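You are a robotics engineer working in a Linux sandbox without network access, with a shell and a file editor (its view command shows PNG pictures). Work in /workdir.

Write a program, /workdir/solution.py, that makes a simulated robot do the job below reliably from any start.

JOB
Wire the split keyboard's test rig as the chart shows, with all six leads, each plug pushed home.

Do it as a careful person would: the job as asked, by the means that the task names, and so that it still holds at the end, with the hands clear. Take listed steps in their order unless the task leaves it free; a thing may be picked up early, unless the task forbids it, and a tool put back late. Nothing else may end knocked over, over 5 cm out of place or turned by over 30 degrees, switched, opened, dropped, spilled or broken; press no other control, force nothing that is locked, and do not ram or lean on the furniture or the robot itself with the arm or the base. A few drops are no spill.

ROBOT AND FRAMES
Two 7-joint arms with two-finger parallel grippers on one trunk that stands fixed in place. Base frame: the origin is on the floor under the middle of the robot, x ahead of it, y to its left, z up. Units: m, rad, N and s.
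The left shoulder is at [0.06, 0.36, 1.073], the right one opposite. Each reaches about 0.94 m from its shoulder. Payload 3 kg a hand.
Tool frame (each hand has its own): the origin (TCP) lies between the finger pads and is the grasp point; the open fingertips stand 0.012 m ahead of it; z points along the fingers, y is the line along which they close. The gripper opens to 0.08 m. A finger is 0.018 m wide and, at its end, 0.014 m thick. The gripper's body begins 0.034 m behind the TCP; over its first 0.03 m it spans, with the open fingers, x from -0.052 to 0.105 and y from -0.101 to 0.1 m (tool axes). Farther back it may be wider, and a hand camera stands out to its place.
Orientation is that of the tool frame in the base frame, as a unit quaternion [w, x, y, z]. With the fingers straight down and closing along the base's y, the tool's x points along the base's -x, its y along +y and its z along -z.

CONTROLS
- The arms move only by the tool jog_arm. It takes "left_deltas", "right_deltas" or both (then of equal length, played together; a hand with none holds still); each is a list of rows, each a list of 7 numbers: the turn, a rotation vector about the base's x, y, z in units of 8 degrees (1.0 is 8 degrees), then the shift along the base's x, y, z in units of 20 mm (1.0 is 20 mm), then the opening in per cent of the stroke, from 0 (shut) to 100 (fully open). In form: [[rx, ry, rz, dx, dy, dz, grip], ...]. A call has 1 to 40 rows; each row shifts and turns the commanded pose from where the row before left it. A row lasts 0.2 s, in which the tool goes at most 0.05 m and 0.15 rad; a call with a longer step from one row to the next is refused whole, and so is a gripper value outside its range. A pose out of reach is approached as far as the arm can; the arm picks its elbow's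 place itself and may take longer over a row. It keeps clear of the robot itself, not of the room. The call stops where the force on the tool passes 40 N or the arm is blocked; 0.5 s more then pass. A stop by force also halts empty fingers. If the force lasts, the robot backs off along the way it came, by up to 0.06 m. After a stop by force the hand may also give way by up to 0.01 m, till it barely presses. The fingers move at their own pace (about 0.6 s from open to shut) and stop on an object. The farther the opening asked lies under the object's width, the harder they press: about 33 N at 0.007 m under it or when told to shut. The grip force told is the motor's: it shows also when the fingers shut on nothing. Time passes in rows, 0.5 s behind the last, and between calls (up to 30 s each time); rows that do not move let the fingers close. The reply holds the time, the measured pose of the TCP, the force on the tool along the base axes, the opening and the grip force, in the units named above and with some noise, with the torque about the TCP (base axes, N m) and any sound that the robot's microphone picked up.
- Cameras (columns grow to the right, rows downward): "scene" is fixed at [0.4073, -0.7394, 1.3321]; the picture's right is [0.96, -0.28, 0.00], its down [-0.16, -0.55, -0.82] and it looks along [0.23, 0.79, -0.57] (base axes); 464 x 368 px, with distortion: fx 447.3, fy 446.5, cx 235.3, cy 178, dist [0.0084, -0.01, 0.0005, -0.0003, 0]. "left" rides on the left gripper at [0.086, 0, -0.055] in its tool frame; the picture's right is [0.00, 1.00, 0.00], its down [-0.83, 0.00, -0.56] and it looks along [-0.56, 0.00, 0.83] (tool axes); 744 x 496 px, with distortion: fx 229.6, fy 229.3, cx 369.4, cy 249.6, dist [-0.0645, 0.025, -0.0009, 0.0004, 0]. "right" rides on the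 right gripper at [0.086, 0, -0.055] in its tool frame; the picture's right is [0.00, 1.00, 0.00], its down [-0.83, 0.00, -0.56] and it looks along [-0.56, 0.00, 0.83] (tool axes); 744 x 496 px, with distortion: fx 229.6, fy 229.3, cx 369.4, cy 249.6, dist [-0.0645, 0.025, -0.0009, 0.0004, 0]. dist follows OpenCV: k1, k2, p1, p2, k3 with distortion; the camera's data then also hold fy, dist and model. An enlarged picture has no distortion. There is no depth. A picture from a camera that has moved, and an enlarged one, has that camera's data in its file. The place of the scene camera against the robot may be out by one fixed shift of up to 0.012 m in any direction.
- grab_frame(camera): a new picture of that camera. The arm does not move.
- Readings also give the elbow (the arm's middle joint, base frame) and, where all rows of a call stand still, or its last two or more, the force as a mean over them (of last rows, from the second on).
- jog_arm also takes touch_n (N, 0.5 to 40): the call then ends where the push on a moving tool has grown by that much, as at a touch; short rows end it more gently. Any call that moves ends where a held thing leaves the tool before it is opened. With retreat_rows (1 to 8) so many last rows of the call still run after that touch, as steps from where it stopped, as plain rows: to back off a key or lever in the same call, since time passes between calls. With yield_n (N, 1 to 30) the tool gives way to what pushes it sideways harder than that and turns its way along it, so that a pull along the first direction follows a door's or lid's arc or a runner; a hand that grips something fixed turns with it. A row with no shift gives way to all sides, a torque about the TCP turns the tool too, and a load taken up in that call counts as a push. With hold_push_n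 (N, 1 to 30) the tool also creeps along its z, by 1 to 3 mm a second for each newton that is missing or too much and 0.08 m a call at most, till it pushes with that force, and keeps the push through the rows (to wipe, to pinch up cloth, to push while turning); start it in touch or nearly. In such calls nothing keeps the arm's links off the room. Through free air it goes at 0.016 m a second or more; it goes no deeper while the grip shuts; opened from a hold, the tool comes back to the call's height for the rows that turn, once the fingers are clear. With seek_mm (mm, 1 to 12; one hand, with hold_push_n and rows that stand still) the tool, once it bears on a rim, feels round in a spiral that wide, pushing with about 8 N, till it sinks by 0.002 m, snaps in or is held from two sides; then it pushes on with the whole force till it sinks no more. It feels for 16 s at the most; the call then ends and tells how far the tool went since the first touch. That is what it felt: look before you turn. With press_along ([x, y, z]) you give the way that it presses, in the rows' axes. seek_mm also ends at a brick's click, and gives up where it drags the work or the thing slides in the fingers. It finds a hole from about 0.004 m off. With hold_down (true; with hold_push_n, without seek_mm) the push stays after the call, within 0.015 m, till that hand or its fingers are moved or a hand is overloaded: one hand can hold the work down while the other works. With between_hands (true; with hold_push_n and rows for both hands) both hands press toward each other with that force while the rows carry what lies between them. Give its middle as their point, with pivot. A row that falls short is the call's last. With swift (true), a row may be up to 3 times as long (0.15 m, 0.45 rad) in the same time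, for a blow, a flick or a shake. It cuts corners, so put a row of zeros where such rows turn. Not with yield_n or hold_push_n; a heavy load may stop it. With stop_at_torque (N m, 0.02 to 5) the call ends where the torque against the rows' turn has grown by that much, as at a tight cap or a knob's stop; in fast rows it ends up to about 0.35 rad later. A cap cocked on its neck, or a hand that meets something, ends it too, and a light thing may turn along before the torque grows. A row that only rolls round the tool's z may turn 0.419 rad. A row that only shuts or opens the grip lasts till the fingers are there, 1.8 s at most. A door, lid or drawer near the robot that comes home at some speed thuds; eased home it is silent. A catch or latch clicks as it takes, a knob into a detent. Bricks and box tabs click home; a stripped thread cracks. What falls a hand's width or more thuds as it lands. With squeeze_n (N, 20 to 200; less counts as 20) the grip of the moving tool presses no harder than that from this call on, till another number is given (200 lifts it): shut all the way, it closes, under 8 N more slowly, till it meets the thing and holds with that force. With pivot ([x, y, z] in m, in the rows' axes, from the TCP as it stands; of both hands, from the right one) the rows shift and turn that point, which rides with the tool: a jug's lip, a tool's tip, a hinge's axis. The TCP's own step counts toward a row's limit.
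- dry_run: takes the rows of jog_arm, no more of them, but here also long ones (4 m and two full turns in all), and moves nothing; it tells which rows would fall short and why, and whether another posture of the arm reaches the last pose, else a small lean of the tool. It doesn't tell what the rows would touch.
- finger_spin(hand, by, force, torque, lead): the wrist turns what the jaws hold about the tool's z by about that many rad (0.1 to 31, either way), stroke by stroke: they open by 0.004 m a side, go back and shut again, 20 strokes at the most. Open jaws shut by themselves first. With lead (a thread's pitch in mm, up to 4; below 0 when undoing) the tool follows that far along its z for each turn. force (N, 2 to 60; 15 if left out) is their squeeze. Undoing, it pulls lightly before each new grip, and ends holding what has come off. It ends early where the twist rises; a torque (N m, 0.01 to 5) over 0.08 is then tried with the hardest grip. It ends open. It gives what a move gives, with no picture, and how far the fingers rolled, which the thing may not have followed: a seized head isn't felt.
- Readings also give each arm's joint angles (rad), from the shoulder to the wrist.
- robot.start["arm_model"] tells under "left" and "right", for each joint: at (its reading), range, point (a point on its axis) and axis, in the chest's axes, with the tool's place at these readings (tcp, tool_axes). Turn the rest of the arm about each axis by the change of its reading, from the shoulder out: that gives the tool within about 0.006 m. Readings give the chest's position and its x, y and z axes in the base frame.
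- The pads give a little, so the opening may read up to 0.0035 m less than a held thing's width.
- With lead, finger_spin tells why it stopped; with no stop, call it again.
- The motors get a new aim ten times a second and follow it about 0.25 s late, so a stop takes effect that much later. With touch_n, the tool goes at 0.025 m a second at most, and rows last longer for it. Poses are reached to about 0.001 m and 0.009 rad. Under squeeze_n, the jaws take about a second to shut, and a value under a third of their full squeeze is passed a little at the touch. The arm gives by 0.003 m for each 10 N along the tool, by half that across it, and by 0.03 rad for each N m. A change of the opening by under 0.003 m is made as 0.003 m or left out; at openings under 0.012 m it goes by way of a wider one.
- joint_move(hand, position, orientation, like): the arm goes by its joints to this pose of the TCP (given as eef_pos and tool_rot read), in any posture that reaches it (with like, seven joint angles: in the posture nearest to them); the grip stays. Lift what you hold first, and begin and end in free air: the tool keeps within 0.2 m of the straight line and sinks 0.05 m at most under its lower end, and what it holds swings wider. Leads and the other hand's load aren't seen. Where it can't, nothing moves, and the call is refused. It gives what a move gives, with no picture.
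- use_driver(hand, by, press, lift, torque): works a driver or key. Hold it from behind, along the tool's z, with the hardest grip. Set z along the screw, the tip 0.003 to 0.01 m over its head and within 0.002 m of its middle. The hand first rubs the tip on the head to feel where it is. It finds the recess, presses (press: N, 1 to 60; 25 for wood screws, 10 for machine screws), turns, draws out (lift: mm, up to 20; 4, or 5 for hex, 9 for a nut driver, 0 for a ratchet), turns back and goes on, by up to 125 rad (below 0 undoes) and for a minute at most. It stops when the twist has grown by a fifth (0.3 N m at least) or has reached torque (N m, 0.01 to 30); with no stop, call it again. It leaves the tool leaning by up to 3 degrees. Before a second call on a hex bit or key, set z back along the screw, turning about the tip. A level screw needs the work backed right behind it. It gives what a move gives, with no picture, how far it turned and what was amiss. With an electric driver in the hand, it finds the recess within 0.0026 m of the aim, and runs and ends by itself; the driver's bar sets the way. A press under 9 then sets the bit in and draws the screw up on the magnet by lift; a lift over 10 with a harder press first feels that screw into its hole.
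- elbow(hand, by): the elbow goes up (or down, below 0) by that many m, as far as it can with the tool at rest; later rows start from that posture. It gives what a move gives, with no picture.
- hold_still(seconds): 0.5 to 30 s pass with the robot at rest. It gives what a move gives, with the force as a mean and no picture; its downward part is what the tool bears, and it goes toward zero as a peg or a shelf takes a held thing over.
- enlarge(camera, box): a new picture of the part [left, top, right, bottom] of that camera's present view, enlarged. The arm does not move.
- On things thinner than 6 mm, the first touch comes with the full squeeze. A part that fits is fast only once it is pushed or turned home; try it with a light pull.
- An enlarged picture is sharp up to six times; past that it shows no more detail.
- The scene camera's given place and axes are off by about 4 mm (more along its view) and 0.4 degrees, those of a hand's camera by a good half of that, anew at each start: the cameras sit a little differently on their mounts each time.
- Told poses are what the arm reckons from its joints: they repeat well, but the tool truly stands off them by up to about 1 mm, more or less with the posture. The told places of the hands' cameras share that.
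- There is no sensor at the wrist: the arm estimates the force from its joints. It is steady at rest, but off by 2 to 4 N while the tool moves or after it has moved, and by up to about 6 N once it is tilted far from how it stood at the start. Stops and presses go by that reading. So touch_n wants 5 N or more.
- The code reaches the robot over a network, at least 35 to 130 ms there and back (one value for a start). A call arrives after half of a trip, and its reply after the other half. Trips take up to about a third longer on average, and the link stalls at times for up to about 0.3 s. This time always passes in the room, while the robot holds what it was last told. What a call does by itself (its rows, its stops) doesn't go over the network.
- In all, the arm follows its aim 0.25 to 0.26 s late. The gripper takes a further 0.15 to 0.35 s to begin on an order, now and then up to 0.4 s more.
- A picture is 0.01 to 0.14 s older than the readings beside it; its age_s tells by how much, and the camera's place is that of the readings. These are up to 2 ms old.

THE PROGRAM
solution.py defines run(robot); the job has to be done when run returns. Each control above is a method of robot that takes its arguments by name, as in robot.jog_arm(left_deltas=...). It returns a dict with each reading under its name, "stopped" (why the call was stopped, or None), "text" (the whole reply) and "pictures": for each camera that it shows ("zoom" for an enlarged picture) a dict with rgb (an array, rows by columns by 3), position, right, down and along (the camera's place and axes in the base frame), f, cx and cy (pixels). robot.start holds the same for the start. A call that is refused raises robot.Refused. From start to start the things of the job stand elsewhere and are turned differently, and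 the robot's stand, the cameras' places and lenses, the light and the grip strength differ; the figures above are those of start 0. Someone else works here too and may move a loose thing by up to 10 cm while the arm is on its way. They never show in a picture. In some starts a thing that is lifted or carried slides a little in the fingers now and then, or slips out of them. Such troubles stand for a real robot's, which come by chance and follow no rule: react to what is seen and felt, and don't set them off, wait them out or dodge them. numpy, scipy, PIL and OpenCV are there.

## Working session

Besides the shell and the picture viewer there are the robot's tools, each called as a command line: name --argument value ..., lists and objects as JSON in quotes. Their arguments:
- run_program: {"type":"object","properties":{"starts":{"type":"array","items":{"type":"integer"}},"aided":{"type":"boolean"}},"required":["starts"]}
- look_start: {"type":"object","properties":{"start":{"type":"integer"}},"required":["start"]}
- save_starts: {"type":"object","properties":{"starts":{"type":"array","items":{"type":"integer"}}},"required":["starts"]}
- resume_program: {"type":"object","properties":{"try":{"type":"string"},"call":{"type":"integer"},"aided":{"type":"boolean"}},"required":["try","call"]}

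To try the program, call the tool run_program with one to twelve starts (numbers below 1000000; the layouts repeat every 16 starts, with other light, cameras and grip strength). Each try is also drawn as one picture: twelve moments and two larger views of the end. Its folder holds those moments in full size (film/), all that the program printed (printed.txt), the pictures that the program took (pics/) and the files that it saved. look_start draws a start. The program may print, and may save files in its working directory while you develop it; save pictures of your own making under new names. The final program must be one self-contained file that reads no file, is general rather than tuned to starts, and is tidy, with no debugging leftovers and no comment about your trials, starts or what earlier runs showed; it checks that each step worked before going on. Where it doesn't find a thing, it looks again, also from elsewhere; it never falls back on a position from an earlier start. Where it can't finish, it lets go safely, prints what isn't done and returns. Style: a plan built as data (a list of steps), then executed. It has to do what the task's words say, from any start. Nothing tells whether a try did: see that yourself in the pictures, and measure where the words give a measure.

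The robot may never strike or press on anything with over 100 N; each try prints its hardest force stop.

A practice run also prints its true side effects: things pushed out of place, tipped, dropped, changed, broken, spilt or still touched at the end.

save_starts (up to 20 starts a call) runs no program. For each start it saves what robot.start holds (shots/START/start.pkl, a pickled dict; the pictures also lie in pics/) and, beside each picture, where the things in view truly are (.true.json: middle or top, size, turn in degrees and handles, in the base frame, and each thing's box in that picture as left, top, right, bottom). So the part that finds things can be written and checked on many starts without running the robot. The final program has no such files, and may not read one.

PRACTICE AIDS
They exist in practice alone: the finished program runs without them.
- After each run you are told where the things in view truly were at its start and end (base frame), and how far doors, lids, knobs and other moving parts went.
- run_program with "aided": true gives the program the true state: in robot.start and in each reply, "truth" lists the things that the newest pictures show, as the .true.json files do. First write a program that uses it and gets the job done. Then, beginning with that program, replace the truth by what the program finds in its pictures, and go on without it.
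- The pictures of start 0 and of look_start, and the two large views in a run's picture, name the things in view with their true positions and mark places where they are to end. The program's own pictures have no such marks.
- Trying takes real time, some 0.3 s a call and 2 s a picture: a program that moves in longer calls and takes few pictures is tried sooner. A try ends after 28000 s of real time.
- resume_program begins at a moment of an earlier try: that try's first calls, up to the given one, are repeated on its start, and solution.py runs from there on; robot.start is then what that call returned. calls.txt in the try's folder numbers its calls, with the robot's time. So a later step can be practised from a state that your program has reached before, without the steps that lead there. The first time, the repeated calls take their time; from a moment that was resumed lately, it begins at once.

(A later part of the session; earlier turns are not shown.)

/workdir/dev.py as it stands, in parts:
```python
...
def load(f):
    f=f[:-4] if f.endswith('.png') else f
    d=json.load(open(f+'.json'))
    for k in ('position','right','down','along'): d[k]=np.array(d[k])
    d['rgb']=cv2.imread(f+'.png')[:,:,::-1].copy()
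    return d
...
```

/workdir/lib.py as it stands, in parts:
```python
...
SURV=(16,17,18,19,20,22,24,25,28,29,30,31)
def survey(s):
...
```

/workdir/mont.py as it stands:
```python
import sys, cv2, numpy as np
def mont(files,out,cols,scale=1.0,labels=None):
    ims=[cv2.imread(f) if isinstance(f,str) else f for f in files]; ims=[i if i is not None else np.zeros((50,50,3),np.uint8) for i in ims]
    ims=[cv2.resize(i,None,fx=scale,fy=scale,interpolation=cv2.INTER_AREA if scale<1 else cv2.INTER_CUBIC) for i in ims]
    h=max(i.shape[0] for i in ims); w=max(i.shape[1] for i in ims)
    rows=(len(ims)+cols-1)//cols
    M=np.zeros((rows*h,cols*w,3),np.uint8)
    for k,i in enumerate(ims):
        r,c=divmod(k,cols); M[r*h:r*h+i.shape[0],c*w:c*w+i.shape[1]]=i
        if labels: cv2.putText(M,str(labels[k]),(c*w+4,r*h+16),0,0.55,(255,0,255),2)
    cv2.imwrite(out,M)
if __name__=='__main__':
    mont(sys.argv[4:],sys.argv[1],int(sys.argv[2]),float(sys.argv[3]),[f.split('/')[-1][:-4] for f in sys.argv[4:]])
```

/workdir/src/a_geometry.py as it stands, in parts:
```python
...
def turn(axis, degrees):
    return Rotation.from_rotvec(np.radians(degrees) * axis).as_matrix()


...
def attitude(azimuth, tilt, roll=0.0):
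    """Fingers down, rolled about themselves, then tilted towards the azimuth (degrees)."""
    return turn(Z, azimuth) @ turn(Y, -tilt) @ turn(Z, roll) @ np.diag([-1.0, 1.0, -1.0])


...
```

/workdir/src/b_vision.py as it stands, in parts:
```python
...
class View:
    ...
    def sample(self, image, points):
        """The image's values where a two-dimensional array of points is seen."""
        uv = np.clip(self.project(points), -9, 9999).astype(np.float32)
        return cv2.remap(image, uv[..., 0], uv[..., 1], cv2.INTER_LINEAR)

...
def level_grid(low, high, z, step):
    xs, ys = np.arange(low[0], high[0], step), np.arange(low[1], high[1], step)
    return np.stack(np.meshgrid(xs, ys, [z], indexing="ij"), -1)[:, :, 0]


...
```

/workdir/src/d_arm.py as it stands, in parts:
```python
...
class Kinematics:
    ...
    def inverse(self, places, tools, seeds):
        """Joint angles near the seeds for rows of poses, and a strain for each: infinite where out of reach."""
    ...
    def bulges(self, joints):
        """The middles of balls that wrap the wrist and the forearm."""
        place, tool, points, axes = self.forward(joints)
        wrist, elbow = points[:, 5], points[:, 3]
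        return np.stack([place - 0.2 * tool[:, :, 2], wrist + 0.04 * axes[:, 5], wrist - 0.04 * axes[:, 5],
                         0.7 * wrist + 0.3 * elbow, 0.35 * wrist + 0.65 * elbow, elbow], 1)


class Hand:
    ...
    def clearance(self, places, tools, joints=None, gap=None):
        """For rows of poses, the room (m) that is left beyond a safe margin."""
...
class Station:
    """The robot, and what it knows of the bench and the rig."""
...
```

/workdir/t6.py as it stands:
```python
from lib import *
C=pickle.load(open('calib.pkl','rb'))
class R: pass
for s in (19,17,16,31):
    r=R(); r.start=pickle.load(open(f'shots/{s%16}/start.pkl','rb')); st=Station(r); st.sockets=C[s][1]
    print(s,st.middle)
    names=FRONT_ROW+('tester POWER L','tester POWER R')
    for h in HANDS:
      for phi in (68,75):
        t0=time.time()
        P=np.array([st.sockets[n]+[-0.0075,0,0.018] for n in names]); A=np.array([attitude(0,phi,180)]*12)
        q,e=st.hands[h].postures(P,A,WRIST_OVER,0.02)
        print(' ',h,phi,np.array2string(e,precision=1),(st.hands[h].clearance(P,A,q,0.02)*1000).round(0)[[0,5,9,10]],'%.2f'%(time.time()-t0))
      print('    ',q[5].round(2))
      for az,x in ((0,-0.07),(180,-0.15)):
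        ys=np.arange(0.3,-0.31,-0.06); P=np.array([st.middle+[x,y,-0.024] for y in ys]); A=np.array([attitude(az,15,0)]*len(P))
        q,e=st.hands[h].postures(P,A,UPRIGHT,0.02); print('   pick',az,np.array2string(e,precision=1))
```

View /workdir/start0/pics/000_left.png

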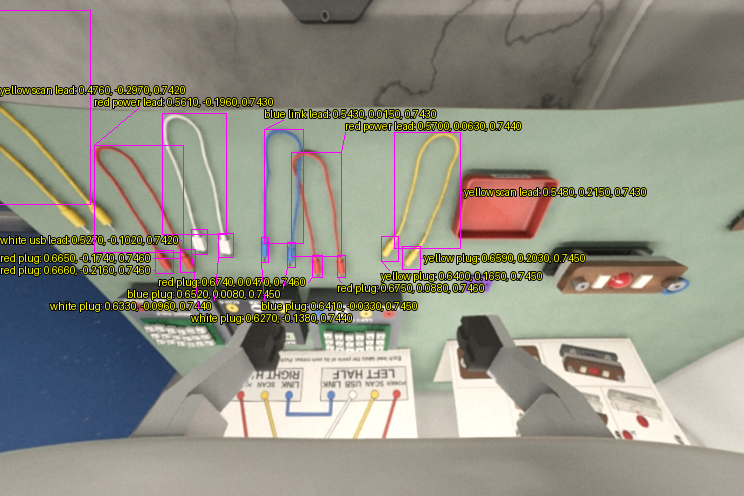

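```bash
cd /workdir; ls runs/007_start0 runs/007_start0/* | head -60; ls runs/005_start0 runs/005_start0/pics | head -50; python t6.py
```

```text
runs/007_start0/calls.txt
runs/007_start0/film.png
runs/007_start0/printed.txt
runs/007_start0/solution.py

runs/007_start0:
calls.txt
film
film.png
pics
printed.txt
solution.py

runs/007_start0/film:
00_0s.png
01_0s.png
02_6s.png
03_6s.png
04_12s.png
05_12s.png
06_17s.png
07_17s.png
08_25s.png
09_25s.png
10_29s.png
11_29s.png

runs/007_start0/pics:
000_left.json
000_left.png
000_right.json
000_right.png
000_scene.json
000_scene.png
008_zoom.json
008_zoom.png
011_zoom.json
011_zoom.png
013_zoom.json
013_zoom.png
015_zoom.json
015_zoom.png
018_zoom.json
018_zoom.png
020_zoom.json
020_zoom.png
023_zoom.json
023_zoom.png
025_zoom.json
025_zoom.png
027_zoom.json
027_zoom.png
runs/005_start0:
calls.txt
film
film.png
pics
printed.txt
solution.py

runs/005_start0/pics:
000_left.json
000_left.png
000_right.json
000_right.png
000_scene.json
000_scene.png
002_left.json
002_left.png
010_zoom.json
010_zoom.png
012_left.json
012_left.png
013_zoom.json
013_zoom.png
015_zoom.json
015_zoom.png
020_zoom.json
020_zoom.png
021_left.json
021_left.png
024_left.json
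024_left.png
032_zoom.json
032_zoom.png
034_left.json
034_left.png
035_zoom.json
035_zoom.png
037_zoom.json
037_zoom.png
042_zoom.json
042_zoom.png
043_left.json
043_left.png
046_left.json
046_left.png
053_zoom.json
053_zoom.png
055_left.json
055_left.png
056_zoom.json
19 [ 0.7907 -0.1096  0.7796]
  left 68 [0.  0.  0.  0.  0.  0.  0.8 inf inf inf 0.4 inf] [4. 4. 4. 4.] 0.04
  left 75 [0.1 0.  0.  0.  0.  0.  0.7 inf inf inf inf inf] [ 5.  5.  5. -1.] 0.03
     [ 0.69  1.26 -0.08  0.99 -1.98  0.68 -0.78]
   pick 0 [inf  0.  0.  0.  0.  0. inf inf inf inf inf]
   pick 180 [inf 0.  0.  0.  0.  0.3 inf inf inf inf inf]
  right 68 [0.  0.  0.  0.  0.  0.  0.3 0.8 inf inf 0.  0.1] [4. 4. 4. 4.] 0.04
  right 75 [0.  0.  0.  0.  0.  0.1 0.3 0.8 inf inf inf inf] [ 5.  5.  5. -1.] 0.04
     [ 0.57  0.94 -0.21  1.6  -2.53  0.69 -0.2 ]
   pick 0 [inf 0.2 0.  0.  0.  0.  0.  0.  0.  0.  inf]
   pick 180 [inf inf  0.  0.  0.  0.  0.  0.  0.  0. inf]
17 [0.7913 0.09   0.7804]
  left 68 [inf inf inf 0.6 0.1 0.  0.  0.  0.  0.2 0.  0. ] [4. 4. 4. 4.] 0.04
  left 75 [inf inf 0.9 0.6 0.2 0.  0.  0.  0.  0.2 inf inf] [ 5.  5.  5. -1.] 0.04
     [ 0.58  0.95 -0.2   1.56 -2.48  0.68 -0.24]
   pick 0 [inf  0.  0.  0.  0.  0.  0.  0.  0. inf inf]
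   pick 180 [inf  0.  0.  0.  0.  0.  0.  0.  0. inf inf]
  right 68 [inf inf inf inf 0.2 0.  0.  0.  0.  0.1 inf 0.1] [4. 4. 4. 4.] 0.03
  right 75 [inf inf inf inf 0.2 0.  0.  0.  0.  0.2 inf inf] [ 5.  5.  5. -1.] 0.03
     [ 0.68  1.22 -0.1   1.08 -2.02  0.67 -0.71]
   pick 0 [inf inf inf inf inf  0.  0.  0.  0.  0. inf]
   pick 180 [inf inf inf inf inf  0.  0.  0.  0.  0. inf]
16 [ 0.7412 -0.0604  0.7796]
  left 68 [0.4 0.1 0.  0.  0.  0.  0.  0.  inf inf 0.  0. ] [4. 4. 4. 4.] 0.04
  left 75 [0.4 0.2 0.  0.  0.  0.  0.  0.  inf inf inf inf] [ 5.  5.  5. -1.] 0.03
     [ 0.58  1.02  0.09  1.45 -2.25  0.85 -0.59]
   pick 0 [inf 0.  0.  0.  0.  0.  0.  0.1 inf inf inf]
   pick 180 [inf 0.  0.  0.  0.  0.  0.  0.9 inf inf inf]
  right 68 [0.  0.  0.  0.  0.  0.  0.1 0.3 inf inf 0.  0. ] [4. 4. 4. 4.] 0.03
  right 75 [0.  0.  0.  0.  0.  0.  0.1 0.4 0.9 inf inf inf] [ 5.  5.  5. -1.] 0.04
     [ 0.66  0.88 -0.18  1.71 -2.42  0.77 -0.25]
   pick 0 [inf 0.1 0.  0.  0.  0.  0.  0.  0.  0.  inf]
   pick 180 [inf 0.9 0.  0.  0.  0.  0.  0.  0.  0.  inf]
31 [ 0.6923 -0.0592  0.7798]
  left 68 [0.4 0.1 0.  0.  0.  0.  0.  0.  0.1 inf 0.  0. ] [4. 4. 4. 4.] 0.03
  left 75 [0.4 0.1 0.  0.  0.  0.  0.  0.  0.1 inf inf inf] [ 5.  5.  5. -1.] 0.04
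     [ 0.62  0.92  0.1   1.64 -2.25  0.94 -0.52]
   pick 0 [inf 0.  0.  0.  0.  0.  0.  0.  0.4 inf inf]
   pick 180 [inf  0.  0.  0.  0.  0.  0.  0. inf inf inf]
  right 68 [0.  0.  0.  0.  0.  0.  0.1 0.3 inf inf 0.  0. ] [4. 4. 4. 4.] 0.04
  right 75 [0.  0.  0.  0.  0.  0.  0.1 0.3 0.8 inf inf inf] [ 5.  5.  5. -1.] 0.04
     [ 0.71  0.79 -0.17  1.89 -2.42  0.87 -0.22]
   pick 0 [inf  0.  0.  0.  0.  0.  0.  0.  0.  0. inf]
   pick 180 [inf  0.  0.  0.  0.  0.  0.  0.  0.  0. inf]
```

```bash
cd /workdir; cat > t7.py <<'E'
from lib import *
C=pickle.load(open('calib.pkl','rb'))
class R: pass
rng=np.random.default_rng(0)
for s,h,n in ((19,'right','right POWER'),(19,'right','right SCAN'),(19,'left','right POWER'),(16,'right','right POWER'),(17,'left','left POWER'),(17,'right','left POWER')):
    r=R(); r.start=pickle.load(open(f'shots/{s%16}/start.pkl','rb')); st=Station(r); st.sockets=C[s][1]
    H=st.hands[h]; K=H.kinematics
    print(s,h,n,st.sockets[n])
    for az in (0,-12,12):
      for phi in (75,):
        N=300
        seeds=rng.uniform(K.range[:,0]+0.3,K.range[:,1]-0.3,(N,7)); seeds[:,0]=rng.uniform(-.5,1.5,N); seeds[:,1]=rng.uniform(0,1.5,N); seeds[:,2]=rng.uniform(-1.5,1.5,N); seeds[:,3]=rng.uniform(.8,2.2,N)
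        P=np.tile(st.sockets[n]+turn(Z,az)@[-0.0075,0,0.018],(N,1)); A=np.array([attitude(az,phi,180)]*N)
        q,e=K.inverse(P,A,seeds); ok=np.isfinite(e)
        cl=H.clearance(P,A,q,0.02)
        good=np.nonzero(ok&(cl>0))[0]
        print('  az',az,'phi',phi,'ok',ok.sum(),'clear',len(good),'hand',H.clearance(P[:1],A[:1],None,0.02).round(3))
        shown=[]
        for k in good[np.argsort(e[good])]:
            if all(abs(q[k]-w).max()>0.9 for w in shown):
                shown.append(q[k]); print('     ',q[k].round(2),e[k].round(2),K.bulges(q[k:k+1])[0,-1].round(2))
            if len(shown)>2: break
E
python t7.py
```

```text
19 right right POWER [ 0.7909 -0.3284  0.7796]
  az 0 phi 75 ok 0 clear 0 hand [0.005]
  az -12 phi 75 ok 147 clear 147 hand [0.005]
      [ 0.75  1.04 -0.71  1.74 -2.63  0.6   0.31] 0.4 [ 0.32 -0.19  1.18]
      [-0.18  0.85  0.28  1.82 -2.79  0.89 -0.37] 0.98 [ 0.35 -0.39  1.22]
  az 12 phi 75 ok 77 clear 66 hand [0.005]
      [-0.72  1.08  0.78  1.75  2.78  0.62 -0.49] 0.97 [ 0.33 -0.52  1.17]
19 right right SCAN [ 0.7944 -0.2833  0.7796]
  az 0 phi 75 ok 0 clear 0 hand [0.005]
  az -12 phi 75 ok 160 clear 160 hand [0.005]
      [ 0.75  1.01 -0.64  1.7  -2.51  0.59  0.16] 0.14 [ 0.32 -0.19  1.18]
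      [-0.08  0.86  0.26  1.79 -2.7   0.9  -0.41] 0.56 [ 0.35 -0.36  1.22]
      [-2.06 -1.41  2.06  1.6  -2.54  0.31  0.72] 0.89 [ 0.27 -0.11  1.08]
  az 12 phi 75 ok 0 clear 0 hand [0.005]
19 left right POWER [ 0.7909 -0.3284  0.7796]
  az 0 phi 75 ok 0 clear 0 hand [0.005]
  az -12 phi 75 ok 0 clear 0 hand [0.005]
  az 12 phi 75 ok 0 clear 0 hand [0.005]
16 right right POWER [ 0.7414 -0.2771  0.7796]
  az 0 phi 75 ok 0 clear 0 hand [0.005]
  az -12 phi 75 ok 143 clear 143 hand [0.005]
      [ 0.87  0.94 -0.68  1.91 -2.52  0.67  0.21] 0.15 [ 0.29 -0.17  1.21]
      [-0.02  0.76  0.23  1.99 -2.68  0.99 -0.33] 0.5 [ 0.34 -0.35  1.25]
      [-2.17 -1.01  2.36  1.9  -2.5   0.61  0.31] 0.9 [ 0.28 -0.15  1.19]
  az 12 phi 75 ok 0 clear 0 hand [0.005]
17 left left POWER [0.7907 0.3115 0.7804]
  az 0 phi 75 ok 0 clear 0 hand [0.005]
  az -12 phi 75 ok 0 clear 0 hand [0.005]
  az 12 phi 75 ok 143 clear 143 hand [0.005]
      [ 0.76  1.03 -0.7   1.73 -2.59  0.59  0.27] 0.29 [0.32 0.19 1.18]
      [-0.08  0.84  0.22  1.82 -2.74  0.88 -0.35] 0.74 [0.35 0.37 1.22]
      [-2.29 -1.11  2.34  1.71 -2.58  0.53  0.38] 1.02 [0.31 0.17 1.16]
17 right left POWER [0.7907 0.3115 0.7804]
  az 0 phi 75 ok 0 clear 0 hand [0.005]
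  az -12 phi 75 ok 0 clear 0 hand [0.005]
  az 12 phi 75 ok 0 clear 0 hand [0.005]
```

```bash
cd /workdir; python - <<'E'
import json,glob,numpy as np,pickle
for s in (0,):
    for f in glob.glob(f'shots/{s}/pics/*.true.json'):
        t=json.load(open(f)); t=t['things'] if isinstance(t,dict) else t
        print(f,[x['name'] for x in t])
C=pickle.load(open('calib.pkl','rb'))
for s in sorted(C):
    m=C[s][1]['tester USB']
    T={}
    for f in glob.glob(f'shots/{s%16}/pics/*.true.json'):
        t=json.load(open(f)); t=t['things'] if isinstance(t,dict) else t
        for x in t:
            if 'yellow' in x['name'] and 'plug' in x['name']: T[tuple(np.round(np.array(x['centre'])-m,3)[:2].tolist())]=round(x['yaw'])
    print(s%16,m.round(3),sorted(T.items(),key=lambda k:-k[0][1]))
E
ls view; cat mont.py
```

```text
shots/0/pics/000_scene.true.json ['yellow scan lead', 'yellow plug', 'yellow plug', 'red power lead', 'red plug', 'red plug', 'blue link lead', 'blue plug', 'blue plug', 'white usb lead', 'white plug', 'white plug', 'red power lead', 'red plug', 'red plug', 'yellow scan lead']
shots/0/pics/000_right.true.json ['yellow scan lead', 'yellow plug', 'yellow plug', 'red power lead', 'red plug', 'red plug', 'blue link lead', 'blue plug', 'blue plug', 'white usb lead', 'white plug', 'white plug', 'red power lead', 'red plug', 'red plug', 'yellow scan lead']
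shots/0/pics/000_left.true.json ['yellow scan lead', 'yellow plug', 'yellow plug', 'red power lead', 'red plug', 'red plug', 'blue link lead', 'blue plug', 'blue plug', 'white usb lead', 'white plug', 'white plug', 'red power lead', 'red plug', 'red plug', 'yellow scan lead']
0 [ 0.741 -0.06   0.78 ] [((-0.082, 0.263), -116), ((-0.101, 0.225), -116)]
1 [0.791 0.09  0.78 ] [((-0.073, 0.301), -81), ((-0.067, 0.259), -81)]
2 [ 0.792 -0.01   0.78 ] [((-0.106, 0.252), -88), ((-0.105, 0.21), -88)]
3 [ 0.791 -0.11   0.78 ] [((-0.054, 0.29), -109), ((-0.068, 0.25), -109)]
4 [0.743 0.039 0.778] [((-0.105, 0.25), -113), ((-0.122, 0.212), -113)]
6 [ 0.74  -0.061  0.78 ] [((-0.11, 0.265), -54), ((-0.085, 0.232), -54)]
8 [ 0.742 -0.06   0.78 ] [((-0.1, 0.249), -62), ((-0.078, 0.213), -61)]
9 [0.791 0.09  0.78 ] [((-0.096, 0.273), -56), ((-0.073, 0.238), -57)]
12 [ 0.741 -0.111  0.779] [((-0.166, 0.228), -81), ((-0.159, 0.187), -81)]
13 [ 0.791 -0.06   0.78 ] [((-0.121, 0.268), -74), ((-0.109, 0.228), -74)]
14 [ 0.791 -0.06   0.781] [((-0.062, 0.302), -98), ((-0.068, 0.26), -98)]
15 [ 0.692 -0.059  0.78 ] [((-0.131, 0.264), -107), ((-0.144, 0.224), -107)]
a.png
b.png
lefts.png
s0.png
s16.png
scenes.png
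import sys, cv2, numpy as np
def mont(files,out,cols,scale=1.0,labels=None):
    ims=[cv2.imread(f) if isinstance(f,str) else f for f in files]; ims=[i if i is not None else np.zeros((50,50,3),np.uint8) for i in ims]
    ims=[cv2.resize(i,None,fx=scale,fy=scale,interpolation=cv2.INTER_AREA if scale<1 else cv2.INTER_CUBIC) for i in ims]
    h=max(i.shape[0] for i in ims); w=max(i.shape[1] for i in ims)
    rows=(len(ims)+cols-1)//cols
    M=np.zeros((rows*h,cols*w,3),np.uint8)
    for k,i in enumerate(ims):
        r,c=divmod(k,cols); M[r*h:r*h+i.shape[0],c*w:c*w+i.shape[1]]=i
        if labels: cv2.putText(M,str(labels[k]),(c*w+4,r*h+16),0,0.55,(255,0,255),2)
    cv2.imwrite(out,M)
if __name__=='__main__':
    mont(sys.argv[4:],sys.argv[1],int(sys.argv[2]),float(sys.argv[3]),[f.split('/')[-1][:-4] for f in sys.argv[4:]])
```

```bash
cd /workdir; cat > t8.py <<'E'
from lib import *
C=pickle.load(open('calib.pkl','rb'))
ims=[]
for s in SURV:
    V,T=survey(s); m=C[s][1]['tester USB']
    g=level_grid(m+[-0.33,-0.5,0],m+[0.08,0.52,0],0.745,0.002)
    a=V[1].sample(V[1].rgb,g); b=V[7].sample(V[7].rgb,g)
    im=np.where((g[...,1:2]>m[1]),a,b)[::-1,::-1,::-1].copy()
    for y in (0.3,-0.3,0.4,-0.4): c=int((0.52-y)/0.002); im[:8,c]=(255,0,255); im[-8:,c]=(255,0,255)
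    ims.append(im)
mont(ims,'view/a.png',3,1.0,[s%16 for s in SURV])
E
python t8.py
```

```text
(no output)
```

View /workdir/view/a.png

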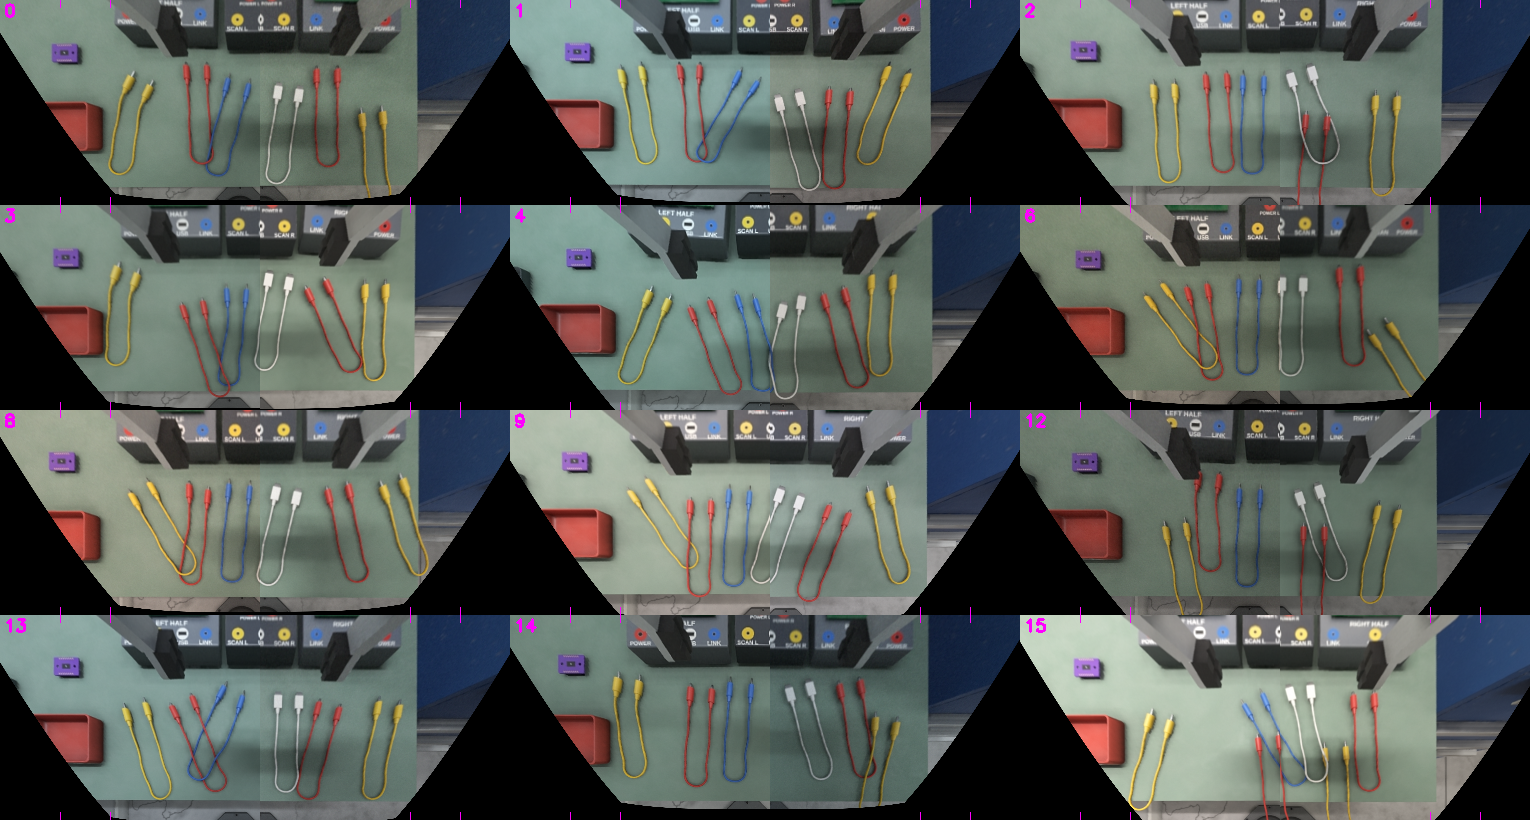

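```bash
cd /workdir; sed -n '/^def run/,$p' runs/006_start16/solution.py; head -30 runs/005_start0/calls.txt | cut -c1-220; grep -n -i "snap\|first touch" runs/005_start0/printed.txt | cut -c1-900 | head -4
```

```text
def run(robot):
    b=Bot(robot)
    tr=robot.start['truth']; tr=tr['things'] if isinstance(tr,dict) else tr
    C=np.mean([t['centre'] for t in tr if 'plug' in t['name']],axis=0)
    cx,cy=C[0],C[1]-0.04
    log=[]
    def shot(h):
        o=b.call('grab_frame',camera=h); p=o['pictures'][h]
        log.append(dict(h=h,pic=p,pos=b.last[h+'_eef_pos'],rot=b.last[h+'_tool_rot'],truth=o.get('truth')))
    for h,sg in (('left',1),('right',-1)):
        p=b.pose(h)[0]; b.move(h,[0.5,cy+sg*0.2,max(p[2],1.05)],DOWN)
    for h,sg in (('left',1),('right',-1)):
        b.move(h,[cx-0.04,cy+sg*0.17,0.93],att(0,0,0)); shot(h)
        b.move(h,[cx-0.06,cy+sg*0.03,0.90],att(0,-10,0)); shot(h)
        b.move(h,[cx+0.03,cy+sg*0.10,0.88],att(0,10,0)); shot(h)
        b.move(h,[cx+0.03,cy+sg*0.08,0.90],att(0,10,-60*sg)); shot(h)
        b.move(h,[cx+0.03,cy+sg*0.08,0.90],att(0,10,50*sg)); shot(h)
        b.move(h,[cx+0.05,cy+sg*0.08,0.92],att(0,30,0)); shot(h)
        b.move(h,[0.5,cy+sg*0.22,1.05],DOWN)
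    pickle.dump(log,open('survey.pkl','wb'))
1 1.9 s joint_move
2 1.9 s grab_frame
3 3.4 s jog_arm
4 4.3 s jog_arm
5 5.5 s jog_arm
6 6.8 s jog_arm
7 11.0 s joint_move
8 11.0 s enlarge
9 13.2 s joint_move
10 13.3 s grab_frame
11 13.4 s enlarge
12 14.3 s jog_arm
13 14.4 s enlarge
14 18.0 s jog_arm
15 19.0 s jog_arm
16 20.3 s jog_arm
17 20.4 s enlarge
18 20.4 s grab_frame
19 23.5 s joint_move
20 23.6 s grab_frame
21 26.9 s jog_arm
22 27.8 s jog_arm
23 29.0 s jog_arm
24 30.1 s jog_arm
25 35.8 s joint_move
26 35.8 s enlarge
27 38.8 s joint_move
28 38.9 s grab_frame
29 38.9 s enlarge
30 39.9 s jog_arm
25:the left tool went since the first touch: [-0.0002, -0.0002, -0.0077]
28:heard: snap
93:since the first touch: [-0.0006, -0.0005, -0.0074]
96:heard: snap
```

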